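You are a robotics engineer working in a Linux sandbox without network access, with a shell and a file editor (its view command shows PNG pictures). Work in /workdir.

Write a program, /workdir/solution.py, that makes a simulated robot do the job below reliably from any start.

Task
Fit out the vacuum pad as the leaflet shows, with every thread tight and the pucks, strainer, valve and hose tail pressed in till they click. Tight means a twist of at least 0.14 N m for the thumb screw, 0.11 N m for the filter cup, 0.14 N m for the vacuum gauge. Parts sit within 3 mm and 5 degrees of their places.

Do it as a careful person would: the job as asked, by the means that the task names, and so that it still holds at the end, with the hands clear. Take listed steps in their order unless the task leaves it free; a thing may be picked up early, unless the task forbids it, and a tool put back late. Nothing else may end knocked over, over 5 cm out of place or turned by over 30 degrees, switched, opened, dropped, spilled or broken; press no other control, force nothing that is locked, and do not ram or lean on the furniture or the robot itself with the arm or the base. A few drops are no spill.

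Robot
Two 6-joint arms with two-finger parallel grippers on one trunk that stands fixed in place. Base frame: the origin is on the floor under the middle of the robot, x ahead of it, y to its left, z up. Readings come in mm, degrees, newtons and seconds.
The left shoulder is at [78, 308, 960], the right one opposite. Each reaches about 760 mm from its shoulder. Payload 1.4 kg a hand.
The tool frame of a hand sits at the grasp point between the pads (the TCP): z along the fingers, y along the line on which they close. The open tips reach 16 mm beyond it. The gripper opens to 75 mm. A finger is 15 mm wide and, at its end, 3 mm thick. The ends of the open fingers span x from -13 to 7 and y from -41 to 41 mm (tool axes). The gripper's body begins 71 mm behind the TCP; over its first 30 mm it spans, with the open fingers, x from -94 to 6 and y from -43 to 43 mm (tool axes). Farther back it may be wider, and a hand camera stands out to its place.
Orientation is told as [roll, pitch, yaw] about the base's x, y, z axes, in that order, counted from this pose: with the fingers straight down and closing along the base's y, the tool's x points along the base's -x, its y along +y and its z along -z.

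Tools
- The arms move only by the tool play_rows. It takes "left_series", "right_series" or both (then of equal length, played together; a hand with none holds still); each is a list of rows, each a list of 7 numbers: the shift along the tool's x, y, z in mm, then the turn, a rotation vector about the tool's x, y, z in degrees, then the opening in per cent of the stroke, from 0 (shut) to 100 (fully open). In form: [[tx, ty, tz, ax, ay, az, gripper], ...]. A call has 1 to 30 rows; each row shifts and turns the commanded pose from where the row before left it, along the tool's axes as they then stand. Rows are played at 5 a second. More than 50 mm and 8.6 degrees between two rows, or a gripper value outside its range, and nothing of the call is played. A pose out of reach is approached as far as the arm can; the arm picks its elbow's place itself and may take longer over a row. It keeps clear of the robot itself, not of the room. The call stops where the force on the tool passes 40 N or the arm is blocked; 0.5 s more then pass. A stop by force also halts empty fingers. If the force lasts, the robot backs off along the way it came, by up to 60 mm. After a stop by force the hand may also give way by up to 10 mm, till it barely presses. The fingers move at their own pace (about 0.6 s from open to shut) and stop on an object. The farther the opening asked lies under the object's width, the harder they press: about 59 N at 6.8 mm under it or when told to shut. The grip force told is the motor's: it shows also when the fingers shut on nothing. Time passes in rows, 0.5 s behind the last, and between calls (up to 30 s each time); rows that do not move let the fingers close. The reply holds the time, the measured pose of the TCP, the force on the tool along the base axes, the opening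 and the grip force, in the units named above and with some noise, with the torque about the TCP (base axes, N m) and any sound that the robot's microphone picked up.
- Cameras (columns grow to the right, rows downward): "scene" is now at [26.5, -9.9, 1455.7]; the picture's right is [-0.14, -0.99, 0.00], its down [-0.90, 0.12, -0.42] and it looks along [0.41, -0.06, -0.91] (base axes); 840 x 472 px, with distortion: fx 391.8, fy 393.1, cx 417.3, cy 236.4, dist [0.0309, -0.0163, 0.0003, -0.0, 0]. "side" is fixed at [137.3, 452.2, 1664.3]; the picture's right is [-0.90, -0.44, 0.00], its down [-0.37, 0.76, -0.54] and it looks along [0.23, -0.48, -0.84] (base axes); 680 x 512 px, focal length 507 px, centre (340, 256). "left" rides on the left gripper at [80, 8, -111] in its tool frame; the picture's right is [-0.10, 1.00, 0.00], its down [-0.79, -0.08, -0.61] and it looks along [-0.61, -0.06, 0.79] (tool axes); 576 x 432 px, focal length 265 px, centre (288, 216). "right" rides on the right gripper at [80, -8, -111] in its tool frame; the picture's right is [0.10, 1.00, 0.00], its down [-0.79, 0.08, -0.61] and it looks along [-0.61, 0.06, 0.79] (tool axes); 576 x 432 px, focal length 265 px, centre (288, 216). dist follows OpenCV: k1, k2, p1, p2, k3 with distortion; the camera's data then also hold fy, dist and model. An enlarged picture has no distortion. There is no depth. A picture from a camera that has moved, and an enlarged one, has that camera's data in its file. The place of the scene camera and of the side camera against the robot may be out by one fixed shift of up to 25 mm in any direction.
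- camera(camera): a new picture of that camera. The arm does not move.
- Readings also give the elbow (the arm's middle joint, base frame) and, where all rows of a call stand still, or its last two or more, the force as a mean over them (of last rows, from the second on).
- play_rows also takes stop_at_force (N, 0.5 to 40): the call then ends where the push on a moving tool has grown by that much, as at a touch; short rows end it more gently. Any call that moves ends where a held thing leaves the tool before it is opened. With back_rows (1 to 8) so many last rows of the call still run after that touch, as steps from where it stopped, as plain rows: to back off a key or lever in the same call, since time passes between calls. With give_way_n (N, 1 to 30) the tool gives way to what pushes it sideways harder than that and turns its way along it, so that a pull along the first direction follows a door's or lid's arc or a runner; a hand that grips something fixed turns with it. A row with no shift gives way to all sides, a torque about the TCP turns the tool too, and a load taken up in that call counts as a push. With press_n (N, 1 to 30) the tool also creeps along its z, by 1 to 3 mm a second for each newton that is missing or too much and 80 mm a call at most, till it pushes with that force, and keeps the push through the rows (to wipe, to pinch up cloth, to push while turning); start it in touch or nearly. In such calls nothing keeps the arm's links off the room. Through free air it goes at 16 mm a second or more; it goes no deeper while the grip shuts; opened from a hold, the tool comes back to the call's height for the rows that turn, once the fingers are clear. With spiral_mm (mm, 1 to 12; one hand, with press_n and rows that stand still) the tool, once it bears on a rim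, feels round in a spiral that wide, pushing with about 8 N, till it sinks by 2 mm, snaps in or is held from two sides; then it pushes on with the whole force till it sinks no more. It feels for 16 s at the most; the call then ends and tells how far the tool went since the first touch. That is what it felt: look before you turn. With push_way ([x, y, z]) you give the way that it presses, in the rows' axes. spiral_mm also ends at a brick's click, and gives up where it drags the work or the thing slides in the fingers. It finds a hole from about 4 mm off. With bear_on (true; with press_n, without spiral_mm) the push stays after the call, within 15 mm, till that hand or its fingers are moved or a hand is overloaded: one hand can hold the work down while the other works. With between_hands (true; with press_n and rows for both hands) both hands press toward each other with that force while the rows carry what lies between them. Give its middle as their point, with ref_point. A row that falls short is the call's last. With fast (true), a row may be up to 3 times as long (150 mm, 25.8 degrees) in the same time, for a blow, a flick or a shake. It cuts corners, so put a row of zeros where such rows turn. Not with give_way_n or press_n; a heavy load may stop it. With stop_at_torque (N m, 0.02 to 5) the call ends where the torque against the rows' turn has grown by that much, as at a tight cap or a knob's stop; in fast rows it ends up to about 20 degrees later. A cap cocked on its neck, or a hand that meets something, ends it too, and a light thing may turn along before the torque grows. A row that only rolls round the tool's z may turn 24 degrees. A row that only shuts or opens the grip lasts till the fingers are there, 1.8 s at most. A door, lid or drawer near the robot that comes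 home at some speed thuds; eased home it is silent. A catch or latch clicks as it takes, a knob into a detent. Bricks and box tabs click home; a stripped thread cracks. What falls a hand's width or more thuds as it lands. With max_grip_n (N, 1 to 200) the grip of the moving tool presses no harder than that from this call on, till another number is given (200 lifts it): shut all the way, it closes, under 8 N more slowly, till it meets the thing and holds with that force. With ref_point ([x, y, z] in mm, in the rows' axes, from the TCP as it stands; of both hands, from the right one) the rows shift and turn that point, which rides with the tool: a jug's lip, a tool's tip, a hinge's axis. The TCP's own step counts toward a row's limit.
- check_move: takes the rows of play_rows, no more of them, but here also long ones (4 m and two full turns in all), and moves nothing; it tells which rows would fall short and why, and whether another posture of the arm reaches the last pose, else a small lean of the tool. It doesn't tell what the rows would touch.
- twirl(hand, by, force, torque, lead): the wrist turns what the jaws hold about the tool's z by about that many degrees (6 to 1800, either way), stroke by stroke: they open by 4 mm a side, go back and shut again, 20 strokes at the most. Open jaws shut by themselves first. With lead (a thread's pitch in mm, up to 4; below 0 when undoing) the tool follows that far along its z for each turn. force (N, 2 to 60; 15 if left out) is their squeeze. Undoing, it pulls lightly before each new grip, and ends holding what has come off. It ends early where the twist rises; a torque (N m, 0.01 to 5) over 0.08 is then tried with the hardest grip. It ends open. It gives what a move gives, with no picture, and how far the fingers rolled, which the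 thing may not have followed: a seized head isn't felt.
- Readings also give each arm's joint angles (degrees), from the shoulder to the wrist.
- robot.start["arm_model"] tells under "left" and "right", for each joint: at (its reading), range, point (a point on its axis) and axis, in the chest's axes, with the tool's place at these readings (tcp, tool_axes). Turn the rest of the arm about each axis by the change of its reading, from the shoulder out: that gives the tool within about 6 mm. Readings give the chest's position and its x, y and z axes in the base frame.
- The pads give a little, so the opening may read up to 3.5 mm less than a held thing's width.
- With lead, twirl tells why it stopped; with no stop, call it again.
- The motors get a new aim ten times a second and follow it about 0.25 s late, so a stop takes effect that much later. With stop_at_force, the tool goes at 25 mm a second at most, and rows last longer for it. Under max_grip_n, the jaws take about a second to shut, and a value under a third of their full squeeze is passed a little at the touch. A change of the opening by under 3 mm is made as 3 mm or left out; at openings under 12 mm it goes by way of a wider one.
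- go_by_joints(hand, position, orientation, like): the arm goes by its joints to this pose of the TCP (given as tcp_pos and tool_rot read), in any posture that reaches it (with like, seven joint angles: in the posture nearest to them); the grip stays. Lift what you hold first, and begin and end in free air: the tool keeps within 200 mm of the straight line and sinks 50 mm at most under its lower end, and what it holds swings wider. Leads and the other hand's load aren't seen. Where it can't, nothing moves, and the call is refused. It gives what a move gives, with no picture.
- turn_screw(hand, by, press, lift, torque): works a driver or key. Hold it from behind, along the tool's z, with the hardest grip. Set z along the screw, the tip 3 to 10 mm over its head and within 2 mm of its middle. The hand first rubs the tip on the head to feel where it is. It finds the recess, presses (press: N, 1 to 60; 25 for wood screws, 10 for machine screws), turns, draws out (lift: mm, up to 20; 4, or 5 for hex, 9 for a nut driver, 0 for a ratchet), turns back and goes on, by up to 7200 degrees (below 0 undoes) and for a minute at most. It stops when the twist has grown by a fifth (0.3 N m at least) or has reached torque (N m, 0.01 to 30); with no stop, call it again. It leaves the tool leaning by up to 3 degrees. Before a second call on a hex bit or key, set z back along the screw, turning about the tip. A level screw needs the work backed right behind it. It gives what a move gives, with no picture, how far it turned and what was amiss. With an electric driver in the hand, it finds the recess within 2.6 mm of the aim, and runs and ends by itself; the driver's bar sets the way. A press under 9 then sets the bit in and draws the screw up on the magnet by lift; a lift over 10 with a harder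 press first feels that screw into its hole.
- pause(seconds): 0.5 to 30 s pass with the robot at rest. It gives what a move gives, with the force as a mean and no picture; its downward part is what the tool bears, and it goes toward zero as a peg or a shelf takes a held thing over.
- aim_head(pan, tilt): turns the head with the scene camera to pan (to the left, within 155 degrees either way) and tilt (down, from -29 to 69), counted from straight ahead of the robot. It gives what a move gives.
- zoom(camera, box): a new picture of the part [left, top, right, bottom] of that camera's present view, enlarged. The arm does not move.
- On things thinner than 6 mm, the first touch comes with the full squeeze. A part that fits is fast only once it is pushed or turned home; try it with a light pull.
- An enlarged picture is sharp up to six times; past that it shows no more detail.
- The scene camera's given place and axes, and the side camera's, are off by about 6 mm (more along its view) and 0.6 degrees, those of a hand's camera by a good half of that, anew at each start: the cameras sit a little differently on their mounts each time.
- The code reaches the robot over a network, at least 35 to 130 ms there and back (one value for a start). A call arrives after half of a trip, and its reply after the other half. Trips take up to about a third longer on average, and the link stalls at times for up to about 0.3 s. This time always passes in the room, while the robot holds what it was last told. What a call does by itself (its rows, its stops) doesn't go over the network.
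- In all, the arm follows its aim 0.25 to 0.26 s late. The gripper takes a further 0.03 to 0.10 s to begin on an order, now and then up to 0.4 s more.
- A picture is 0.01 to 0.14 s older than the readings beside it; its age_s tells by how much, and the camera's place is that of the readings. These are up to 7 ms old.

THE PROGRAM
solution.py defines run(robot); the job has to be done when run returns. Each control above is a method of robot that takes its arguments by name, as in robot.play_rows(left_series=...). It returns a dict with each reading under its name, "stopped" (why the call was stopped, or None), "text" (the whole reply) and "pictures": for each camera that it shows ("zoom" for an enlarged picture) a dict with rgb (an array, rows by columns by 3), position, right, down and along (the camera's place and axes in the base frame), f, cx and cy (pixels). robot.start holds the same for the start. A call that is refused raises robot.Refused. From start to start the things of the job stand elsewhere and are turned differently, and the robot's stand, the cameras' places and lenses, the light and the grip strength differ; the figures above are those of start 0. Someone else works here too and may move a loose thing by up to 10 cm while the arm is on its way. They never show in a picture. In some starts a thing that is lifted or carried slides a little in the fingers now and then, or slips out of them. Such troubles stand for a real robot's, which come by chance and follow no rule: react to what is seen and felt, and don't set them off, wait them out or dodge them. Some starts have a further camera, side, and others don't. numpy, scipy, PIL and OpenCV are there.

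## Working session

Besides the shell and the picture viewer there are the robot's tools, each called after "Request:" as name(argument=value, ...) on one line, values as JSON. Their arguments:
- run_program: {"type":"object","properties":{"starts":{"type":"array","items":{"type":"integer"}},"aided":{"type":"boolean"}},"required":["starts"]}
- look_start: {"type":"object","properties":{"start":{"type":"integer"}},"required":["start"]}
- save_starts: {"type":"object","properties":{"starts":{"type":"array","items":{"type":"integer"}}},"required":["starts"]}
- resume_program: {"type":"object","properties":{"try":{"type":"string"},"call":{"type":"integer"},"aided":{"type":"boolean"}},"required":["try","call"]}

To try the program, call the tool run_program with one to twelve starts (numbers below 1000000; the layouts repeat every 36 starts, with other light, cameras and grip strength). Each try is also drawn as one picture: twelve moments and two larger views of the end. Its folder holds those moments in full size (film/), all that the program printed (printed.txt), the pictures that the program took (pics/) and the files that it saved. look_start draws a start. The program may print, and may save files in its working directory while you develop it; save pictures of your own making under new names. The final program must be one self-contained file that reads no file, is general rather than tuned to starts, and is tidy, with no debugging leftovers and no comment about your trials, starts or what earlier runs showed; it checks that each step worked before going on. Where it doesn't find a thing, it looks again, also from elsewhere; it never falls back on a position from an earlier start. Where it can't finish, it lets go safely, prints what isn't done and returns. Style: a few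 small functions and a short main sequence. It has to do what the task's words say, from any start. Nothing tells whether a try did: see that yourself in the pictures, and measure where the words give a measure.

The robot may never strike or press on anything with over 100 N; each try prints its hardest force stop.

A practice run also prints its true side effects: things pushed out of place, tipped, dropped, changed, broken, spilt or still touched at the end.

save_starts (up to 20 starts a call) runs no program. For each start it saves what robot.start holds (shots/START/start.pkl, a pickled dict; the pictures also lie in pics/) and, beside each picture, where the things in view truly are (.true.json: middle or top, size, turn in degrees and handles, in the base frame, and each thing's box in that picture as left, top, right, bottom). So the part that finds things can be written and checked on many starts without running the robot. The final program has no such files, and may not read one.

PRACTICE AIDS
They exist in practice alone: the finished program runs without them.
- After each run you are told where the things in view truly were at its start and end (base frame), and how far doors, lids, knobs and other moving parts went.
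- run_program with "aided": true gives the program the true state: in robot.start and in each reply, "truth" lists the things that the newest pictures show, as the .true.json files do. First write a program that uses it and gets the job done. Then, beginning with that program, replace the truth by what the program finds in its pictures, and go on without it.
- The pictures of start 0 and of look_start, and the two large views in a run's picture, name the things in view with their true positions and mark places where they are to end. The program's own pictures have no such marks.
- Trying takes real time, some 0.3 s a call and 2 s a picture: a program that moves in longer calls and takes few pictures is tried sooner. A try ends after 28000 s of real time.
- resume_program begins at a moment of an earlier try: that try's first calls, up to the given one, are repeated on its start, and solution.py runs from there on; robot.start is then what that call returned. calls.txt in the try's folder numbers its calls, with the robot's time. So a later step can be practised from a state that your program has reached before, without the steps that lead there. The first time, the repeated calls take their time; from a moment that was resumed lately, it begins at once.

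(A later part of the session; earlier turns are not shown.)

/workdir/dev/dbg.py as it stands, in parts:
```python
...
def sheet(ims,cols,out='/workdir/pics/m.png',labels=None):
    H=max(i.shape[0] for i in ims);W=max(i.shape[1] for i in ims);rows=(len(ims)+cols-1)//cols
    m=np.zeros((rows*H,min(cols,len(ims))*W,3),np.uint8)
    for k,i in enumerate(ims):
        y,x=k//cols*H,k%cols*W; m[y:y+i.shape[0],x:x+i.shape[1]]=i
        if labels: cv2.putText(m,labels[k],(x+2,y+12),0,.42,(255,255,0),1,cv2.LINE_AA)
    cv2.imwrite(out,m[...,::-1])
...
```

```bash
cd /workdir; cat src/b_shapes.py | sed -n 1,259p
```

```text
# ---------------------------------------------------------------- shapes of the things

def box(material, xs, ys, zs):
    return material, np.array(list(itertools.product(xs, ys, zs)), float)


def lathe(material, profile, at=np.eye(4), sides=32):
    """A convex piece turned about z from a profile of (radius, height) pairs."""
    around = turn(Z, np.arange(sides) * 360 / sides)[:, :3, 0]
    return material, carry(at, np.vstack([r * around + z * Z for r, z in profile]))


def drum(material, radius, low, high, chamfer=0.0, **options):
    profile = [(radius - chamfer, low), (radius, low + chamfer), (radius, high - chamfer), (radius - chamfer, high)]
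    return lathe(material, sorted(set(profile)), **options)


def hole(material, x, y, z, radius):
    """A round mark on a level face; it runs clockwise, as the material lies outside."""
    return material, np.array([x, y, z]) + radius * turn(Z, np.arange(20) * -18)[:, :3, 0]


def frame(material, x, y, z, way):
    """A rectangular mark on a level face, with the material inside (way 1) or outside (way -1)."""
    return material, np.array([[x, y, z], [-x, y, z], [-x, -y, z], [x, -y, z]], float)[::way]


def skin(corners, spacing):
    """Points spread over the surface of a convex piece."""
    points = []
    for triangle in corners[ConvexHull(corners).simplices]:
        n = int(norm(triangle - np.roll(triangle, 1, 0), axis=1).max() / spacing) + 1
        points += [np.array([i, j, n - i - j]) / n @ triangle for i in range(n + 1) for j in range(n + 1 - i)]
    points = np.vstack([corners, points])
    return points[np.unique(np.rint(points / spacing * 1.3), axis=0, return_index=True)[1]]


class Shape:
    """A rigid body made of convex pieces, with samples along its edges and marks."""

    def __init__(self, pieces, marks=(), spacing=1.5):
        self.pieces, self.planes, edges = pieces, [], []
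        for material, corners in pieces:
            hull = ConvexHull(corners)
            self.planes.append(np.unique(hull.equations.round(5), axis=0))
            for face, others in enumerate(hull.neighbors):
                for k, other in enumerate(others):
                    a, b = hull.equations[[face, other], :3]
                    if face < other and a @ b < 0.9999:
                        edges.append((material, *corners[np.delete(hull.simplices[face], k)], a, b, a + b))
        for material, line in marks:
            edges += [(material, p, q, Z, Z, np.cross(q - p, Z)) for p, q in zip(line, np.roll(line, -1, 0))]
        material, start, end, face_a, face_b, outward = (np.array(column) for column in zip(*edges))
        length = norm(end - start, axis=1)
        count = np.ceil(length / spacing).astype(int)
        edge, part = np.repeat(np.arange(len(count)), count), np.concatenate([(np.arange(n) + 0.5) / n for n in count])
        self.points = start[edge] + (end - start)[edge] * part[:, None]
        self.material, self.length = material[edge], (length / count)[edge]
        self.tangent, self.outward = unit(end - start)[edge], unit(outward)[edge]
        self.face_a, self.face_b = face_a[edge], face_b[edge]
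        bend = (self.face_a * self.face_b).sum(1)
        self.drawn = (bend < 0.3) | (bend > 0.9999)
        self.rim = ~self.drawn & (bend < 0.75) & (np.maximum(abs(self.face_a[:, 2]), abs(self.face_b[:, 2])) > 0.99)
        self.holes = np.reshape([line.mean(0) for _, line in marks if len(line) > 4], (-1, 3))
        self.corners = np.vstack([corners for _, corners in pieces])
        self.middle = (self.corners.min(0) + self.corners.max(0)) / 2
        self.radius = norm(self.corners - self.middle, axis=1).max()
        self.skin = np.vstack([skin(corners, 5 * spacing) for _, corners in pieces])

    def blocks(self, points, eye):
        """Which of the points this shape hides from the eye (both in its own frame)."""
        hidden, ray = np.zeros(len(points), bool), eye - points
        for (material, _), planes in zip(self.pieces, self.planes):
            if material != "clear":
                height, climb = points @ planes[:, :3].T + planes[:, 3] + 0.06, ray @ planes[:, :3].T
                cross = -height / np.where(climb == 0, 1e-9, climb)
                hidden |= np.where(climb < 0, cross, 0).max(1, initial=0) < np.where(climb < 0, 0.7, cross).min(1)
        return hidden


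class Thing:
    def __init__(self, kind, T, shape=None):
        self.kind, self.T, self.shape = kind, T, shape or SHAPES[kind]
        self.score = self.quality = self.shown = 0  # how well it matched a picture, and how much of its outline showed
        self.threaded = False  # whether it has been turned into a thread

    def middle(self):
        return carry(self.T, self.shape.middle)

    def hides(self, points, eye):
        back = inv(self.T)
        return self.shape.blocks(carry(back, points), carry(back, eye))

    def outline(self, eye, others=(), rims=False):
        """Indices of the edge samples that show from the eye, with or without the soft rims of round faces."""
        shape, own_eye = self.shape, carry(inv(self.T), eye)
        a, b = (((own_eye - shape.points) * face).sum(1) > 0 for face in (shape.face_a, shape.face_b))
        index = np.flatnonzero((a != b) | (a & b & shape.drawn) | (rims & shape.rim & (a & b | (shape.material == "clear"))))
        index = index[~shape.blocks(shape.points[index], own_eye)]
        for other in others:
            index = index[~other.hides(carry(self.T, shape.points[index]), eye)]
        return index


PUCK_HOLES = list(itertools.product((38, -38), (27, -27)))
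BOARD = box("pine", (-140, 140), (-115, 115), (0, 18))
PLATE = box("metal", (-89.3, 89.3), (-74.7, 74.7), (-17, 0))
SIDEWAYS = pose([0, 0, 8.5]) @ turn(X, -90)
SHAPES = {
    "pad": Shape([PLATE, box("wood", (-106, 134), (-183, 87), (-37, -17))],
                 [frame("metal", 81.6, 66.6, 0, -1), frame("metal", 68.4, 53.4, 0, 1), hole("metal", 0, 0, 0, 6)]
                 + [hole("metal", x, y, 0, 3.3) for x, y in PUCK_HOLES]
                 + [hole("wood", 114, y, -17, 4.5) for y in (-50, 50)]
                 + [hole("wood", x, -145, -17, 3) for x in (-40, 40)], spacing=3),
    "plate": Shape([PLATE], spacing=8),
    "left board": Shape([BOARD], [hole("pine", -110, y, 18, 3.6) for y in (75, 25, -25, -75)]
                        + [hole("pine", x, -90, 18, 4.6) for x in (-20, 80)], spacing=4),
    "right board": Shape([BOARD, drum("beech", 3.5, 18, 29, at=pose([-11, 81, 0]), sides=8)],
                         [hole("pine", -110, y, 18, r) for y, r in ((80, 4.6), (25, 6.2), (-30, 3.3), (-85, 3.3))]
                         + [hole("pine", x, 80, 18, 4.6) for x in (-60, 100)], spacing=4),
    "leaflet": Shape([("paper", carry(turn(Y, 29), box("paper", (0, 2), (-217, 217), (0, 302))[1])),
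                      box("paper", (15, 190), (-217, 217), (0, 3))], spacing=8),
    "manifold": Shape([box("metal", (-82, 82), (-18, 18), (0, 24)), box("metal", (-55, 55), (-48, -18), (0, 6)),
                       drum("brass", 14, 24, 30, 0.8, at=pose(-28 * X)), drum("brass", 3.5, 30, 41, 0.8, at=pose(-28 * X)),
                       drum("brass", 7, 18, 34, at=SIDEWAYS, sides=6), drum("brass", 2.5, 34, 46, 0.6, at=SIDEWAYS)],
                      [hole("metal", x, 0, 24, 4.6) for x in (-67, 22, 66.5)] + [hole("metal", x, -36, 6, 3.8) for x in (-40, 40)],
                      spacing=2.5),
    "screw": Shape([drum("black", 11, 20, 32, 0.8), drum("black", 6.5, 0, 20), drum("steel", 2.5, -14, 0, 0.6)]),
    "puck": Shape([drum("blue", 10, 0, 8, 0.8), drum("blue", 3, -9, 0, 0.6)]),
    "strainer": Shape([drum("bronze", 9.5, 0, 8, 0.8), drum("bronze", 5.5, -8, 0, 0.6)]),
    "long strip": Shape([box("black", (-81, 81), (-5.7, 5.7), (-6.1, 6.1))], spacing=2),
    "short strip": Shape([box("black", (-53, 53), (-5.7, 5.7), (-6.1, 6.1))], spacing=2),
    "fence": Shape([box("beech", (-70, 70), (-7.6, 7.6), (0, 35.6))]
                   + [drum("beech", 4, -12, 0, 0.6, at=pose(x * X)) for x in (-50, 50)], spacing=2),
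    "cartridge": Shape([drum("cream", 9, 0, 24, 0.5)], [hole("cream", 0, 0, 24, 4)]),
    "cup": Shape([drum("clear", 18, 0, 36.8, 0.5), drum("clear", 18, 36.8, 40, 0.5)]),
    "gauge": Shape([drum("black", 21, 11, 30, 1.8), drum("brass", 7, 0, 11, sides=6), drum("brass", 4, -11, 0, 0.6)],
                   [hole("black", 0, 0, 30, 19.2), ("paper", hole("paper", 0, 0, 30, 19.2)[1][::-1])]),
    "hose tail": Shape([drum("brass", 7.5, 0, 14, 0.8), drum("brass", 4.2, 14, 32.5, 0.8), drum("brass", 4, -11, 0, 0.6)]),
    "valve": Shape([drum("red", 10, 18, 28, 1.2), drum("brass", 8, 0, 18, 0.6), drum("brass", 4, -11, 0, 0.6)]),
}

# how many there are, what gives them away, the size of such a patch, the quality of a sure match, tilts at which they lie
Part = collections.namedtuple("Part", "count clues patch sure rests")
PARTS = {
    "manifold": Part(1, ["brass"], 14, 0.62, []),
    "fence": Part(1, ["beech"], 30, 0.72, []),
    "puck": Part(4, ["blue"], 10, 0.7, [51, 90]),
    "valve": Part(1, ["red"], 8, 0.55, [80, 90]),
    "long strip": Part(2, ["black"], 10, 0.8, []),
    "short strip": Part(2, ["black"], 10, 0.76, []),
    "gauge": Part(1, ["whiter", "black"], 30, 0.52, [54, 90]),
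    "screw": Part(2, ["black"], 14, 0.62, [78, 90]),
    "strainer": Part(1, ["bronze"], 10, 0.72, [64, 90]),
    "hose tail": Part(1, ["brass"], 8, 0.62, [75, 90, 105]),
    "cartridge": Part(1, ["whiter"], 12, 0.6, [90]),
    "cup": Part(1, ["greener"], 30, 0.5, [90]),
}
WEIGHTS = {"manifold": 4.6}  # newtons

FINGER = [(16, -6, 3), (-12, -32, 7), (-42, -60, 17), (-58, -103, 22), (-71, -103, 22)]  # z, back edge, thickness


def finger_pieces(way, swell):
    rings = [box("dark", (back - swell, 6 + swell), (-way * swell / 2, way * (thick + swell)), (z,))[1] for z, back, thick in FINGER]
    return [("dark", np.vstack(pair)) for pair in zip(rings, rings[1:])]


FINGERS = {way: Shape(finger_pieces(way, 1.2), spacing=20) for way in (1, -1)}
PALM = [box("dark", (-102, 8), (-45, 45), (-121, -65)), box("dark", (-81, -7), (-38, 38), (-206, -109)),
        box("dark", (0, 105), (-27, 27), (-148, -100))]
FINGER_SKIN = np.vstack([skin(corners + [0, 0, extra], spacing)
                         for (_, corners), spacing, extra in zip(finger_pieces(1, 0), (6, 14, 18, 24), (0.7, 2, 5, 5))])
PALM_SKIN = np.vstack([skin(corners, spacing) for (_, corners), spacing in zip(PALM, (20, 36, 20))])


def hand_skin(*widths):
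    """Points on a hand with its fingers at these widths, in the tool's frame."""
    return np.vstack([PALM_SKIN] + [(FINGER_SKIN + width / 2 * Y) * [1, way, 1] for width in widths for way in (1, -1)])


class Relief:
    """The height of the things over every square millimetre, also grown sideways by some margins."""

    CORNER, SIZE, MARGINS = np.array([0, -800]), np.array([1000, 1600]), (0, 1, 2, 4, 7)

    def __init__(self, things, table):
        self.table, height = table, np.full(self.SIZE, table, np.float32)
        height[:165] = 905  # the robot's stand
        self.holes = np.vstack([carry(thing.T, thing.shape.holes) for thing in things])
        for thing in things:
            for (_, corners), planes in zip(thing.shape.pieces, thing.shape.planes):
                corners = carry(thing.T, corners)[:, :2] - self.CORNER
                (x0, y0), (x1, y1) = np.clip([corners.min(0), corners.max(0) + 1], 0, self.SIZE).astype(int)
                planes = planes @ inv(thing.T)
                cells = np.mgrid[x0:x1, y0:y1].transpose(1, 2, 0) + self.CORNER
                rising = planes[:, 2] > -1e-3
                levels = -(cells @ planes[:, :2].T + planes[:, 3]) / np.where(rising, planes[:, 2].clip(1e-3), planes[:, 2])
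                top, bottom = levels[..., rising].min(-1), levels[..., ~rising].max(-1)
                if thing.kind == "pad":
                    x, y, z = np.moveaxis(carry(inv(thing.T), np.dstack([cells, top])), -1, 0)
                    top -= 5 * (z > -1) * (abs(np.maximum(abs(x) - 75, abs(y) - 60)) < 6.6)  # the groove
                height[x0:x1, y0:y1] = np.maximum(height[x0:x1, y0:y1], np.where(top > bottom, top, 0))
        discs = [cv2.getStructuringElement(cv2.MORPH_ELLIPSE, (2 * r + 1,) * 2) for r in self.MARGINS]
        self.heights = np.stack([cv2.dilate(height, disc) for disc in discs], -1)
        self.floor = cv2.erode(height, discs[2])

    def cells(self, points):
        return tuple(np.moveaxis(np.clip(np.rint(points[..., :2]).astype(int) - self.CORNER, 0, self.SIZE - 1), -1, 0))

    def under(self, points):
        return self.heights[self.cells(points)]

    def depth(self, points):
        """How deep points lie in the things, not counting those that just graze a side."""
        return self.floor[self.cells(points)] - points[..., 2]

    def rest(self, thing):
        """The pose in which a thing comes to rest when it is let down from about its present one."""
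        T, points = thing.T, thing.shape.points[::2]
        if T[2, 2] > 0.9 and points[:, 2].min() < -8:
            near_hole = norm(carry(T, points)[:, None, :2] - self.holes[:, :2], axis=2).min(1) < 9
            points = points[(points[:, 2] > -0.1) | ~near_hole]
        for reach in 4, 2, 0.7, 0.3:
            tilts = np.mgrid[-3:4, -3:4, :1].reshape(3, -1).T * reach
            poses = about(carry(T, thing.shape.middle), turn(tilts)) @ T
            lifts = self.depth(carry(poses, points)).max(1)
            best = (lifts + 0.04 * norm(tilts, axis=1)).argmin()
            T = pose(lifts[best] * Z) @ poses[best]
        return T

    def sink(self, poses, points, eye):
        """The poses, each moved along the eye's line of sight to the lowest place that is free for its points."""
        placed = carry(poses, points)
        rays = placed.mean(1) - eye
        heights = self.table + np.array([0, 6, 12, 18, 20, 28, 37, 50])[:, None] - placed[..., 2].min(1)
        shifts = rays * (heights / rays[:, 2])[..., None]
        buried = (self.depth(placed + shifts[:, :, None]) > 1.5).mean(-1)
        return pose(shifts[np.maximum(buried, 0.06).argmin(0), np.arange(len(poses))]) @ poses

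    def bears(self, poses, points):
        """Whether, in each pose, the points rest on something on all sides of their middle."""
        placed = carry(poses, points)
        touching = placed[..., 2] < self.under(placed)[..., 3] + 4
        spans = (placed - placed.mean(1, keepdims=True)) @ turn(Z, np.arange(0, 360, 30))[:, :3, 0].T
        return ((spans > -8) & touching[..., None]).any(1).all(1)

    def room(self, poses, points):
        """For each pose, how many of the margins a hand's points keep; 0 is a collision.

        Behind the fingers the points lie far apart, so there they need the widest margin."""
        kept = []
        for chunk in np.array_split(poses, len(poses) // 300 + 1):
            placed = carry(chunk, points)
            clear = placed[..., 2:] > self.under(placed)
            kept.append((clear.all(1) & clear[:, points[:, 2] < -35, -1:].all(1)).sum(1))
        return np.concatenate(kept)
```

```bash
cd /workdir; ls runs/049_start12/film; python3 - <<'E'
import cv2,glob,numpy as np,sys
sys.path.insert(0,'dev')
from dbg import sheet
runs="044_start2 044_start4 044_start7 044_start8 047_start13 047_start23 047_start6 047_start9 049_start10 049_start12 049_start17 051_start18 051_start19 051_start20 055_start21 055_start22 055_start7 057_start26 057_start27 058_start24 058_start25 058_start28 058_start29".split()
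ims=[]
for r in runs:
    f=sorted(glob.glob(f'runs/{r}/film/*'))
    print(r,[x.split('/')[-1] for x in f][-3:],cv2.imread(f[-1]).shape)
E
```

```text
00_0s.png
01_2471s.png
02_2531s.png
03_2553s.png
04_2566s.png
05_2578s.png
06_2594s.png
07_2599s.png
08_2607s.png
09_2625s.png
10_2640s.png
11_2645s.png
044_start2 ['09_1314s.png', '10_1618s.png', '11_1938s.png'] (400, 640, 3)
044_start4 ['09_1380s.png', '10_1695s.png', '11_2077s.png'] (400, 640, 3)
044_start7 ['09_1351s.png', '10_1664s.png', '11_2040s.png'] (400, 640, 3)
044_start8 ['09_1232s.png', '10_1516s.png', '11_1827s.png'] (400, 640, 3)
047_start13 ['09_1610s.png', '10_1981s.png', '11_2431s.png'] (400, 640, 3)
047_start23 ['09_1330s.png', '10_1639s.png', '11_2005s.png'] (400, 640, 3)
047_start6 ['09_1527s.png', '10_1977s.png', '11_2314s.png'] (400, 640, 3)
047_start9 ['09_1782s.png', '10_2194s.png', '11_2671s.png'] (400, 640, 3)
049_start10 ['09_4379s.png', '10_4391s.png', '11_4397s.png'] (400, 640, 3)
049_start12 ['09_2625s.png', '10_2640s.png', '11_2645s.png'] (400, 640, 3)
049_start17 ['09_2559s.png', '10_2563s.png', '11_2568s.png'] (400, 640, 3)
051_start18 ['09_2156s.png', '10_2236s.png', '11_2468s.png'] (400, 640, 3)
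051_start19 ['09_2318s.png', '10_2389s.png', '11_2563s.png'] (400, 640, 3)
051_start20 ['09_2285s.png', '10_2792s.png', '11_2867s.png'] (400, 640, 3)
055_start21 ['09_1428s.png', '10_1848s.png', '11_2179s.png'] (400, 640, 3)
055_start22 ['09_1398s.png', '10_1721s.png', '11_2048s.png'] (400, 640, 3)
055_start7 ['09_1453s.png', '10_1979s.png', '11_2216s.png'] (400, 640, 3)
057_start26 ['09_1558s.png', '10_1918s.png', '11_2313s.png'] (400, 640, 3)
057_start27 ['09_1869s.png', '10_2423s.png', '11_2586s.png'] (400, 640, 3)
058_start24 ['09_2409s.png', '10_2811s.png', '11_3189s.png'] (400, 640, 3)
058_start25 ['09_2743s.png', '10_3039s.png', '11_3494s.png'] (400, 640, 3)
058_start28 ['09_1942s.png', '10_2394s.png', '11_2803s.png'] (400, 640, 3)
058_start29 ['09_2584s.png', '10_3015s.png', '11_3464s.png'] (400, 640, 3)
```

```bash
cd /workdir; python3 - <<'E'
import cv2,glob,numpy as np,sys
sys.path.insert(0,'dev')
from dbg import sheet
runs="044_start2 044_start4 044_start7 044_start8 047_start13 047_start23 047_start6 047_start9 049_start10 049_start12 049_start17 051_start18 051_start19 051_start20 055_start21 055_start22 055_start7 057_start26 057_start27 058_start24 058_start25 058_start28 058_start29".split()
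ims=[cv2.resize(cv2.imread(sorted(glob.glob(f'runs/{r}/film/*'))[-1])[40:400,60:600,::-1],None,fx=0.7,fy=0.7,interpolation=cv2.INTER_AREA) for r in runs]
sheet(ims,5,labels=runs)
E
```

```text
(no output)
```

View /workdir/pics/m.png

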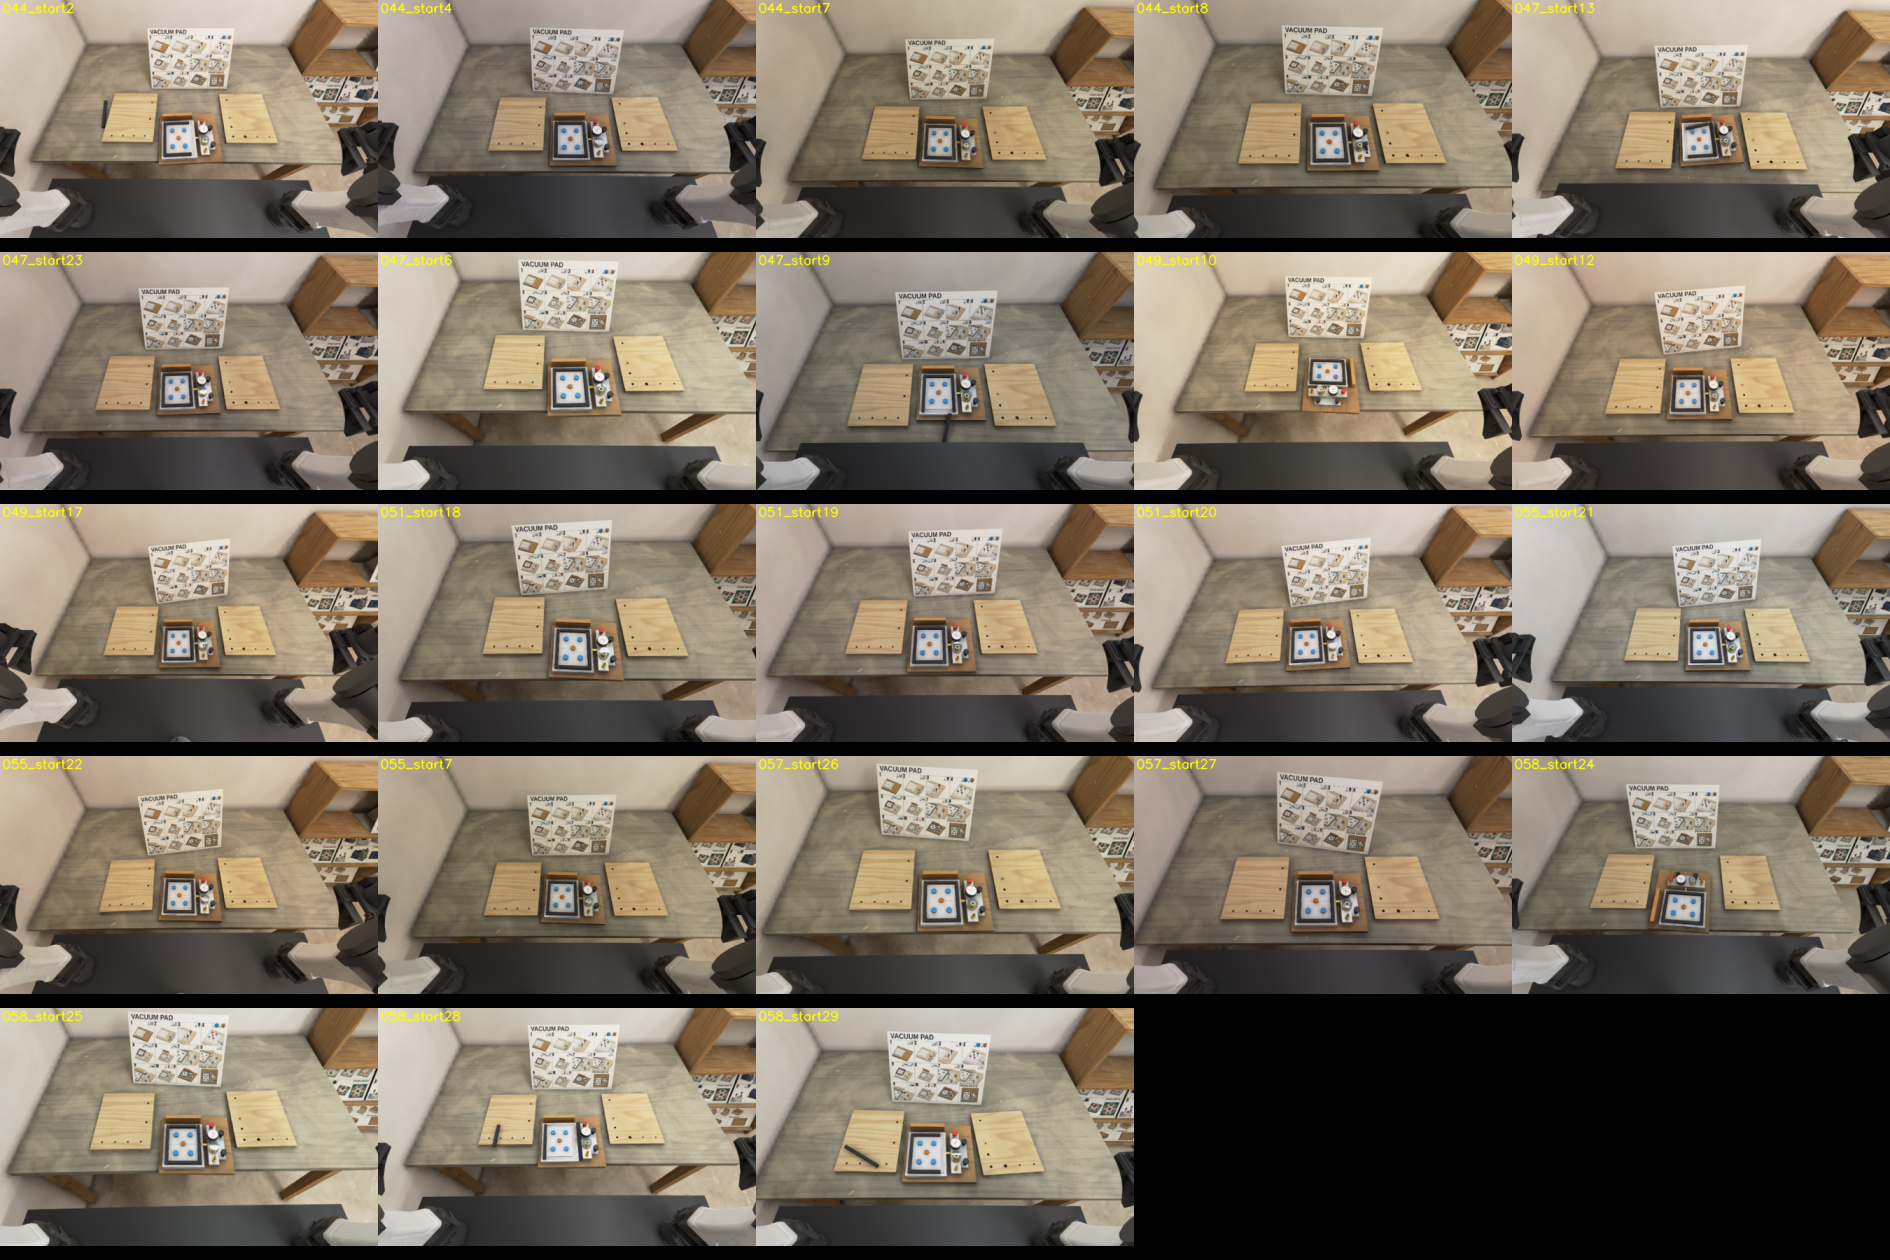

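```bash
cd /workdir; cat src/c_vision.py src/d_survey.py
```

```text
# ---------------------------------------------------------------- fitting shapes to pictures

class View:
    """An undistorted picture with the pose and the lens of its camera."""

    def __init__(self, rgb, C, focal, centre, white=np.ones(3)):
        self.rgb, self.C, self.focal, self.centre, self.white = rgb, C, focal, centre, white
        self.eye, self.size = C[:3, 3], np.array(rgb.shape[1::-1])

    def project(self, points):
        local = (points - self.eye) @ self.C[:3, :3]
        return local[..., :2] / np.maximum(local[..., 2:], 1) * self.focal + self.centre

    def ray(self, pixels):
        flat = (pixels - self.centre) / self.focal
        return np.concatenate([flat, np.ones_like(flat[..., :1])], -1) @ self.C[:3, :3].T

    def on_level(self, pixels, z):
        ray = self.ray(pixels)
        return self.eye + ray * (z - self.eye[2]) / np.minimum(ray[..., 2:], -1e-3)

    def scale(self, point):
        """Pixels per millimetre at a point."""
        return self.focal / max((point - self.eye) @ self.C[:3, 2], 1)

    def inside(self, pixels, rim=2):
        return ((pixels >= rim) & (pixels <= self.size - 1 - rim)).all(-1)

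    def sample(self, pixels, image=None):
        grid = pixels.reshape(len(pixels), -1, 2).astype(np.float32)
        image = self.rgb if image is None else image
        values = cv2.remap(image, grid, None, cv2.INTER_LINEAR, borderMode=cv2.BORDER_REPLICATE)
        return values.reshape(pixels.shape[:-1] + image.shape[2:])

    def edges(self, thing, others=(), rims=False):
        """The visible edge samples of a thing: indices, points, pixels and outward normals in the picture."""
        index = thing.outline(self.eye, others, rims)
        points, axes = carry(thing.T, thing.shape.points[index]), thing.T[:3, :3].T
        pixels = self.project(points)
        along = self.project(points + 0.1 * thing.shape.tangent[index] @ axes) - pixels
        outward = self.project(points + 0.1 * thing.shape.outward[index] @ axes) - pixels
        normals = unit(along[:, ::-1] * [1, -1])
        normals *= np.where((normals * outward).sum(1) < 0, -1, 1)[:, None]
        weights = thing.shape.length[index] * norm(along, axis=1) / (0.1 * self.scale(thing.middle()))
        return index, points, pixels, normals, weights


def view_of(picture, C=None):
    if C is None:
        axes = np.column_stack([picture["right"], picture["down"], picture["along"]])
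        C = pose(picture["position"], Rotation.from_matrix(axes).as_matrix())
    rgb = cv2.GaussianBlur(picture["rgb"].astype(np.float32), (0, 0), 0.7)
    return View(rgb, C, picture["f"], np.array([picture["cx"], picture["cy"]]) - 0.5)


def nearest_edges(view, pixels, normals, reach):
    """Along each normal, the offset in pixels and the strength of the likeliest edge."""
    pitch = max(0.5, reach / 12)
    offsets = np.arange(-np.ceil(reach / pitch) - 3, np.ceil(reach / pitch) + 3.5) * pitch
    line, across = pixels[:, None] + normals[:, None] * offsets[:, None], normals[:, None, ::-1] * [1, -1]
    profile = np.mean([view.sample(line + k * max(1, pitch) * across) for k in (-2, -1, 0, 1, 2)], 0)
    strength = norm(np.diff(np.log(profile + 25), axis=1), axis=2) / min(pitch, 1)
    slope = norm(np.diff((profile / 255) ** 2.2, axis=1), axis=2)
    offsets = (offsets[1:] + offsets[:-1]) / 2
    peak = (slope >= np.roll(slope, 1, 1)) & (slope >= np.roll(slope, -1, 1)) & (abs(offsets) <= reach)
    score = peak * np.sqrt(strength) * np.exp(-(offsets / reach) ** 2)
    rows, best = np.arange(len(pixels)), np.clip(score.argmax(1), 1, len(offsets) - 2)
    before, top, after = (slope[rows, best + k] for k in (-1, 0, 1))
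    fine = np.clip(0.5 * (before - after) / np.minimum(before - 2 * top + after, -1e-9), -1, 1)
    return offsets[best] + fine * pitch, strength[rows, best] * (score[rows, best] > 0)


def dark_peak(view, pixel):
    """The middle of the tip of a dark shape that points upward near a pixel."""
    grid = pixel + np.mgrid[-24:24:0.2, -24:24:0.2].T
    grey = view.sample(grid).mean(2)
    dark = grid[grey <= (grey.min() + np.median(grey[:50])) / 2]
    return dark[dark[:, 1] < dark[:, 1].min() + 5].mean(0)


def edge_equations(view, thing, others, reach):
    """Rows (d pixel / d step of the thing about its middle), offsets and weights of its edges; reach in mm."""
    _, points, pixels, normals, lengths = view.edges(thing, others)
    seen = view.inside(pixels)
    points, pixels, normals, lengths = points[seen], pixels[seen], normals[seen], lengths[seen]
    if not len(points):
        return np.zeros((0, 6)), np.zeros(0), np.zeros(0)
    scale = view.scale(thing.middle())
    offsets, strength = nearest_edges(view, pixels, normals, max(1.5, reach * scale))
    shift = np.stack([((view.project(points + 0.01 * e) - pixels) * normals).sum(1) * 100 for e in (X, Y, Z)], 1)
    rows = np.hstack([shift, np.radians(np.cross(points - thing.middle(), shift))])
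    return rows / scale, offsets / scale, np.clip(strength / 0.08, 0, 1) ** 2 * lengths


def fit(thing, view, others, spread, axes=np.eye(3)):
    """Pull the thing's pose onto the edges in the view; spread says how far (mm, degrees) it may be out on the axes.

    A seventh unknown is the amount by which blur makes its outline swell."""
    scaled = block_diag(axes, axes, 1) / np.append(np.repeat(spread, 6 // len(spread)), 0.2)
    prior, total = scaled @ scaled.T, np.zeros(7)
    for reach in 2.5, 1.5, 1, 0.6, 0.5:
        rows, offsets, weights = edge_equations(view, thing, others, reach)
        rows, change = np.column_stack([rows, np.ones(len(rows))]), np.zeros(7)
        for _ in range(6):
            agree = 1 / (1 + ((offsets - rows @ change) / (reach / 3)) ** 2)
            weighted = rows.T * (weights * agree ** 2 / max(reach / 2, 0.4) ** 2 / 5)
            change = np.linalg.solve(weighted @ rows + prior, weighted @ offsets - prior @ total)
        total[:6] += change[:6]
        thing.T = pose(change[:3]) @ about(thing.middle(), turn(change[3:6])) @ thing.T


def tones(view, rgb=None):
    """Log brightness, warmth and greenness against the view's white; woods have next to no greenness."""
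    logs = np.log(((view.rgb if rgb is None else rgb) + 6) / (view.white + 6)).astype(np.float32)
    return logs @ np.float32([[1 / 3, 1, -1], [1 / 3, 0, 1.62], [1 / 3, -1, -0.62]])


COLOURS = {  # ranges of brightness, warmth and greenness
    "metal": [(-0.6, 0.5), (-0.06, 0.08), (-0.04, 0.04)], "steel": [(-0.9, 0.5), (-0.1, 0.25), (-0.05, 0.06)],
    "wood": [(-1.4, -0.2), (0.45, 0.72), (-0.08, 0.05)], "pine": [(-1.0, 0.1), (0.3, 0.5), (-0.01, 0.14)],
    "beech": [(-1.8, -0.1), (0.72, 1.08), (-0.08, 0.05)], "bronze": [(-1.9, -0.3), (1.08, 2), (-0.15, 0.1)],
    "brass": [(-1.8, 0.2), (0.6, 2.2), (0.18, 0.9)], "cream": [(-0.7, 0.6), (0, 0.5), (0, 0.16)],
    "black": [(-3.5, -1.25), (-0.15, 0.42), (-0.08, 0.08)], "dark": [(-3.5, -1.0), (-0.2, 0.3), (-0.1, 0.1)],
    "blue": [(-2.2, 0), (-2.5, -0.65), (0.1, 1.2)], "red": [(-2.2, 0), (0.5, 2.5), (-2.5, -0.5)],
    "clear": [(-2, 0.3), (-0.2, 0.55), (0.02, 0.3)], "paper": [(-0.45, 0.5), (-0.05, 0.15), (-0.04, 0.06)],
}


def likeness(tone, material, close=False):
    """From 0 to 1, how much the tones look like the material; from close by, gloss and shade tell more."""
    low, high = np.array(COLOURS[material], np.float32).T
    slack = np.float32([0.4, 0.18, 0.025 + (high - low)[2] / 10] if close else [0.2, 0.06, 0.02])
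    return np.exp(-(tone - tone.clip(low, high)) ** 2 @ slack ** -2)


def patch(view, point, half, pitch):
    """A square view about the point, half mm to each side and with pitch mm to a pixel; from close by it is level."""
    size, sight = 2 * int(half / pitch) + 1, point - view.eye
    axis = -Z if norm(sight) < 2 * half else unit(sight)
    C = about(view.eye, swing(view.C[:3, 2], axis)) @ view.C
    small = View(np.zeros((size, size, 3)), C, sight @ axis / pitch, np.zeros(2), view.white)
    small.centre = size // 2 - small.project(point)
    pixels = view.project(small.eye + sight @ axis * small.ray(np.mgrid[:size, :size].T))
    spots = 0.3 * pitch * view.focal / norm(sight) * np.array([[1, 1], [1, -1], [-1, 1], [-1, -1]])
    small.rgb = np.mean([view.sample(pixels + spot) for spot in spots], 0)
    return small, view.inside(pixels)


def cover(view, things, grow):
    """A mask of the pixels that the things cover, grown by some millimetres."""
    mask = np.zeros(view.rgb.shape[:2], np.uint8)
    for thing in things:
        for _, corners in thing.shape.pieces:
            line = cv2.convexHull(np.rint(view.project(carry(thing.T, corners))).astype(np.int32))
            cv2.fillConvexPoly(mask, line, 1)
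            cv2.polylines(mask, [line], True, 1, int(2 * grow * view.scale(thing.middle())) + 1)
    return mask > 0


class Matcher:
    """Scores poses of a shape near a point by the edges and colours that a view shows along its outline."""

    def __init__(self, view, shape, point, radius, taken=()):
        pitch = max(shape.radius / 150, radius / 40, 0.5)
        self.view, valid = patch(view, point, 1.3 * shape.radius + radius + 15, pitch)
        self.span, self.materials = int(radius / pitch), sorted(set(shape.material))
        inset = max(2, 0.5 + np.clip(3 / view.scale(point), 0, 1.2) / pitch)
        logs = cv2.GaussianBlur(np.log(self.view.rgb + 25), (0, 0), 0.7)
        slope_u, slope_v = cv2.Sobel(logs, -1, 1, 0) / 8, cv2.Sobel(logs, -1, 0, 1) / 8
        steep, square = np.sqrt((slope_u ** 2 + slope_v ** 2).sum(2)) + 1e-6, np.ones((3, 3))
        crest = (steep / cv2.dilate(steep, square)) ** 4 * (1 - np.exp(-(steep / 0.03) ** 2))
        tone, free = tones(self.view), ~cover(self.view, taken, 0)
        alike = [likeness(tone, material, norm(point - view.eye) < 400) * free for material in self.materials]
        self.answers = np.zeros((len(alike), 16) + valid.shape, np.float32)
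        for k, way in enumerate(turn(Z, np.arange(16) * 22.5)[:, :2, 0].astype(np.float32)):
            edge = crest * (((way[0] * slope_u + way[1] * slope_v) ** 2).sum(2) / steep ** 2) ** 3
            edge = cv2.GaussianBlur(cv2.dilate(edge, square), (0, 0), 0.8)
            for m, colour in enumerate(alike):
                within = np.roll(colour, np.rint(inset * way[::-1]).astype(int), (0, 1))
                self.answers[m, k] = np.where(valid, (0.2 + 0.8 * within) * (0.25 + 0.75 * edge) - 0.45, 0)

    def slide(self, thing, others, span):
        """Shift the thing to its best place across the view; sets its score and, from 0 to 1, its quality."""
        index, _, pixels, normals, weights = self.view.edges(thing, others, True)
        windows = np.lib.stride_tricks.sliding_window_view(self.answers, (2 * span + 1,) * 2, (2, 3))
        u, v = np.clip(np.rint(pixels).astype(int) - span, 0, windows.shape[2] - 1).T
        way = np.rint(np.arctan2(normals[:, 1], normals[:, 0]) / np.pi * 8).astype(int) % 16
        material = np.searchsorted(self.materials, thing.shape.material[index])
        scores = np.tensordot(weights.astype(np.float32), windows[material, way, v, u], 1)
        middle, eye = thing.middle(), self.view.eye
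        ray = self.view.ray(self.view.project(middle) + np.unravel_index(scores.argmax(), scores.shape)[::-1] - span)
        steep = self.view.C[2, 2] < -0.5
        thing.T = pose(eye + ray * ((middle - eye)[2] / ray[2] if steep else norm(middle - eye) / norm(ray)) - middle) @ thing.T
        thing.score, thing.shown = scores.max(), weights.sum()
        thing.quality = 0.45 + thing.score / max(thing.shown, 1)
        return thing


def locate(view, kind, poses, radius, others=(), spread=(10, 10), keep=3, taken=(), axes=np.eye(3)):
    """The thing that fits the view best, starting from the poses shifted by up to radius mm.

    The others may hide it, and the pixels of the things that are taken do not count for it."""
    things = [Thing(kind, T) for T in poses]
    matcher = Matcher(view, things[0].shape, np.mean([thing.middle() for thing in things], 0), radius, taken)
    for span in matcher.span, matcher.span // 4:
        things = sorted((matcher.slide(thing, others, span) for thing in things), key=lambda thing: -thing.score)[:4 * keep]
    for thing in things[:keep]:
        fit(thing, view, others, spread, axes)
        matcher.slide(thing, others, 0)
    return max(things[:keep], key=lambda thing: thing.score)


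def scatter(thing, view, angles, depth, count):
    """Poses around the thing's own: turned by up to the angles about x, y, z and moved along the line of sight."""
    spread = np.vstack([np.zeros(4), (np.arange(1, count)[:, None] * np.sqrt([2, 3, 5, 7])) % 1 * 2 - 1])
    middle = thing.middle()
    return pose(middle + spread[:, 3:] * depth * unit(middle - view.eye)) @ turn(spread[:, :3] * angles) @ pose(-middle) @ thing.T


def refine(view, thing, others=(), radius=6, angles=(2, 2, 2), depth=3, spread=(5, 5)):
    """A thing located again near its present pose."""
    return locate(view, thing.kind, scatter(thing, view, angles, depth, 16), radius, others, spread)


def search(view, thing, others, radius, angle=6):
    """A large thing located again, though it may be far out in place and in attitude."""
    found = locate(view, thing.kind, scatter(thing, view, angle, radius / 2, 60), radius, others, keep=6)
    for _ in range(2):
        again = locate(view, thing.kind, scatter(found, view, 3, 14, 24), 18, others, keep=4)
        found = max(found, again, key=lambda thing: thing.quality)
    return found


# ---------------------------------------------------------------- the table as the head camera sees it

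PAD_HEIGHT, BOARD_HEIGHT = 37, 18
SHARP = 1500  # focal length (pixels) of the enlarged view of the table


def match_pad(view, middle, half, yaws, pitch):
    """Best (score, pose) of a flat pattern of the pad, a bright plate on a warm board, around a point."""
    corner, best = np.array([-118, -195, 0]), (-1, None)
    pattern = np.zeros((264 // pitch, 294 // pitch, 2), np.float32)
    pattern[12 // pitch:252 // pitch, 12 // pitch:282 // pitch] = 0, 0.7
    pattern[24 // pitch:207 // pitch, 120 // pitch:270 // pitch] = 0.8, 0
    grid = np.mgrid[-half:half:pitch, -half:half:pitch, :1].transpose(1, 2, 3, 0)[:, :, 0]
    for yaw in yaws:
        points = carry(pose(middle) @ turn(Z, yaw), grid)
        tone = tones(view, view.sample(view.project(points)))
        scores = cv2.matchTemplate(tone[..., :2].copy(), pattern, cv2.TM_CCOEFF_NORMED)
        if scores.max() > best[0]:
            best = scores.max(), pose(points[np.unravel_index(scores.argmax(), scores.shape)]) @ turn(Z, yaw) @ pose(-corner)
    return best


def spot_pad(view, height=775):
    """A rough pose of the pad anywhere in the view."""
    _, T = match_pad(view, view.on_level(view.centre, height), 600, range(0, 360, 8), 6)
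    yaws = rotvec(T)[2] + np.arange(-6, 7, 1.5)
    score, T = max((match_pad(view, T[:3, 3] + rise * Z, 280, yaws, 3) for rise in (-20, 0, 20)), key=lambda found: found[0])
    if score < 0.6:
        raise Trouble("the pad is not to be seen")
    return T


def plate_white(view, T):
    """The colour of the bare plate, which serves as white."""
    rgb = view.sample(view.project(carry(T, np.mgrid[-60:61:6, -48:49:6, :1].reshape(3, -1).T)))
    return np.median(rgb[rgb[:, 2] >= np.percentile(rgb[:, 2], 40)], 0)


def stitch(tiles, overview, focal):
    """One large view from enlarged pictures of a camera, evened out to the overview's exposure."""
    corners = np.vstack([(np.array([[0, 0], tile.size - 1]) - tile.centre) / tile.focal for tile in tiles]) * focal
    low, size = np.floor(corners.min(0)), np.ceil(np.ptp(corners, axis=0)).astype(int)
    total, count = np.zeros((size[1], size[0], 3), np.float32), np.full((size[1], size[0], 1), 1e-6, np.float32)
    for tile in tiles:
        probe = np.mgrid[20:tile.size[0] - 20:8, 20:tile.size[1] - 20:8].T.reshape(-1, 2)
        gain = np.median((overview.sample(overview.project(tile.eye + 500 * tile.ray(probe))) + 1) / (tile.sample(probe) + 1), 0)
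        warp = np.column_stack([np.eye(2) * focal / tile.focal, -low - tile.centre * focal / tile.focal])
        weight = np.outer(*(np.minimum(np.arange(n), np.arange(n)[::-1]).clip(0, 20) ** 2 for n in tile.size[::-1]))
        layer = cv2.warpAffine(np.dstack([tile.rgb * gain * weight[..., None], weight]).astype(np.float32), warp, tuple(size))
        total += layer[..., :3]
        count += layer[..., 3:]
    return View(total / count, overview.C, focal, -low, overview.white)


def attitudes(kind, heading=None, leaning=False):
    """The ways in which a kind of thing may lie, as rotations.

    A long one may be known to point along a heading, and a round one may be leaning on something."""
    def product(yaws, *tilts):
        yaws = yaws if heading is None else heading + np.arange(-4, 5, 2)
        return (turn(Z, yaws)[:, None] @ np.array(tilts)).reshape(-1, 4, 4)

    if kind == "manifold":
        return product(np.arange(0, 360, 6), np.eye(4), *turn(turn(Z, np.arange(0, 360, 45))[:, :3, 0], 13))
    if kind == "fence":
        return product(np.arange(0, 180, 4), np.eye(4), turn(X, 90), turn(X, -90))
    if "strip" in kind:
        return product(np.arange(0, 180, 3), *turn(Y, [0, 14, -14, 30, -30]))
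    return np.vstack([turn(Y, [0] if kind == "cup" else [0, 180]), product(np.arange(0, 360, 15), *turn(Y, PARTS[kind].rests))]
                     + [product(np.arange(0, 360, 24), *turn(Y, [20, 38, 68, 112, 135, 158]))] * leaning)


def peaks(image, size, least):
    """Pixels at which the blurred image peaks, the highest first and at least size apart."""
    small = cv2.GaussianBlur(cv2.resize(image, None, fx=0.25, fy=0.25, interpolation=cv2.INTER_AREA), (0, 0), size / 12)
    while small.max() > least:
        row, column = np.unravel_index(small.argmax(), small.shape)
        yield np.array([column, row]) * 4 + 1.5
        cv2.circle(small, (int(column), int(row)), int(size / 2), 0, -1)


FLAT = (10, 10, 0.3, 0.05, 0.05, 3)  # how far a thing that stands flat on the table may be out


def find_fixture(view, kind, place, others):
    """A board or the leaflet near the place where it belongs."""
    poses = (pose(place + np.outer([-60, 0, 60], X))[:, None] @ turn(Z, np.arange(-6, 7, 2))).reshape(-1, 4, 4)
    rough = locate(view, kind, poses, 70, others, FLAT)
    return refine(view, rough, others, 10, (0, 0, 1.5), 0, FLAT)


def follow_flat(view, thing, others):
    """The pad or a board located again; it may have been slid over the table."""
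    near = refine(view, thing, others, 8, (0, 0, 1), 0, FLAT)
    far = refine(view, thing, others, 45 if near.quality > 0.55 else 110, (0, 0, 12), 0, FLAT)
    return max(near, refine(view, far, others, 8, (0, 0, 1), 0, FLAT), key=lambda seen: seen.score)


def clue_maps(view, scale):
    """For each clue to a part, from 0 to 1 how much each pixel shows it; scale in pixels to a millimetre."""
    tone, gain = tones(view), np.float32([50, 120, 400])
    small = cv2.resize(tone, None, fx=0.25 / scale, fy=0.25 / scale, interpolation=cv2.INTER_AREA)
    around = cv2.medianBlur(np.clip(small * gain + 128, 0, 255).astype(np.uint8), 21)
    bright, warm, green = np.moveaxis(tone - cv2.resize((around - np.float32(128)) / gain, tuple(view.size)), -1, 0)
    return {"whiter": np.clip((bright - warm / 2 - 0.2) / 0.3, 0, 1) * (tone[..., 1] < 0.33),
            "greener": np.clip((green - warm / 5) / 0.09, 0, 1) * (abs(bright) < 0.6),
            **{material: likeness(tone, material) for material in ("brass", "beech", "blue", "red", "black", "bronze")}}


def resting_poses(kind, point, relief, eye, heading=None):
    """The poses in which a part may rest on the relief if the eye sees its middle at the point."""
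    shape = SHAPES[kind]
    poses = relief.sink(pose(point) @ attitudes(kind, heading) @ pose(-shape.middle), shape.skin, eye)
    if "strip" in kind:
        borne = relief.bears(poses, shape.skin)
        poses = poses[borne] if borne.any() else poses
    if shape.corners[:, 2].min() > -8:
        return poses
    in_holder = relief.sink(poses[:1], shape.skin[shape.skin[:, 2] >= 0], eye)
    if kind == "fence":
        return np.vstack([poses, relief.sink(poses[::3], shape.skin[shape.skin[:, 2] >= 0], eye)])
    return np.vstack([in_holder, poses[1:]]) if norm(relief.holes - in_holder[0, :3, 3], axis=1).min() < 4 else poses


RESTING = (4, 4, 0.8, 0.6, 0.6, 10)  # how far a part may be from a pose in which it rests


def convincing(seen, leniency):
    """Whether a match in a close view is good enough; a thin bezel never matches well, and a shadow may look like a strip."""
    least = {"gauge": 0.45, "long strip": 0.68, "short strip": 0.68}.get(seen.kind, 0.56)
    return seen.quality > least - leniency and seen.shown > 1.5 * seen.shape.radius


def credit(thing, doubted):
    """A match's quality, less for each time that such a part was sought there in vain."""
    places = [carry(other.T, other.shape.skin) for other in doubted if other.kind == thing.kind]
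    return thing.quality * 0.85 ** sum(norm(points - thing.middle(), axis=1).min() < 12 for points in places)


def recognise(view, thing, others, relief):
    """How a part lies, by a close view; it is taken to rest on the relief unless the view clearly says otherwise."""
    kind, shape, heading = thing.kind, thing.shape, None
    if shape.radius > 40:
        free = search(view, thing, others, 20, 10)
        heading = np.degrees(np.arctan2(free.T[1, 0], free.T[0, 0]))
    else:
        poses = np.vstack([pose(thing.middle()) @ attitudes(kind, leaning=True) @ pose(-shape.middle), thing.T[None]])
        poses = (pose(np.outer([-6, 6], unit(thing.middle() - view.eye)))[:, None] @ poses).reshape(-1, 4, 4)
        free = refine(view, locate(view, kind, poses, 20, others, keep=6), others, 3, 8, 8, (8, 6))
    plain = locate(view, kind, resting_poses(kind, free.middle(), relief, view.eye, heading), shape.radius / 5, others, RESTING, 5)
    if shape.radius < 40:
        guesses = [plain, locate(view, kind, pose(free.middle()) @ attitudes(kind) @ pose(-shape.middle), 3, others, (4, 4, 4, 1, 1, 8))]
    else:
        guesses = [refine(view, thing, others, 4, (0, 0, 1), 0, RESTING)] * ("strip" in kind)
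    for resting in [free] if shape.radius < 40 else [free, plain, thing]:
        for radius in 12, 4:
            resting = refine(view, Thing(kind, relief.rest(resting)), others, radius, (0, 0, 2), 1.5, RESTING)
        guesses.append(resting)
    resting = max(guesses, key=lambda seen: seen.quality + 0.04 * (seen is plain))
    note(" rest/free", resting.quality, free.quality, angle_between(free.T[:3, 2], Z), free.middle() - resting.middle())  # DEBUG
    buried = relief.depth(carry(free.T, shape.skin[shape.skin[:, 2] > -7])).max()
    return resting if resting.quality > free.quality - 0.09 - max(buried - 2, 0) / 40 else free


def find_part(view, kind, clue, ground, relief, taken, doubted):
    """The best candidate for a part where a view shows its clue, or None; the relief is that of the ground."""
    shape, best = SHAPES[kind], None
    size = PARTS[kind].patch * view.scale(view.on_level(view.size / 2, relief.table))
    for _ in range(8):
        pixel = next(peaks(clue, size, 0.08), None)
        if pixel is None or best and best.quality > PARTS[kind].sure:
            break
        point = view.on_level(pixel, relief.table + 20)
        if shape.radius > 40:
            anchor, radius = (np.array([-28, 0, 30]), 16) if kind == "manifold" else (shape.middle, 0.8 * shape.radius)
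            point = locate(view, kind, pose(point) @ attitudes(kind) @ pose(-anchor), radius, keep=5, taken=taken).middle()
        thing = locate(view, kind, resting_poses(kind, point, relief, view.eye), 14, ground, (3, 4), 4, taken)
        thing.quality = credit(thing, doubted)
        best = thing if best is None or thing.quality > best.quality else best
        clue = cv2.circle(clue * ~cover(view, [thing], 3), pixel.astype(int).tolist(), int(size), 0, -1)
    return best
```

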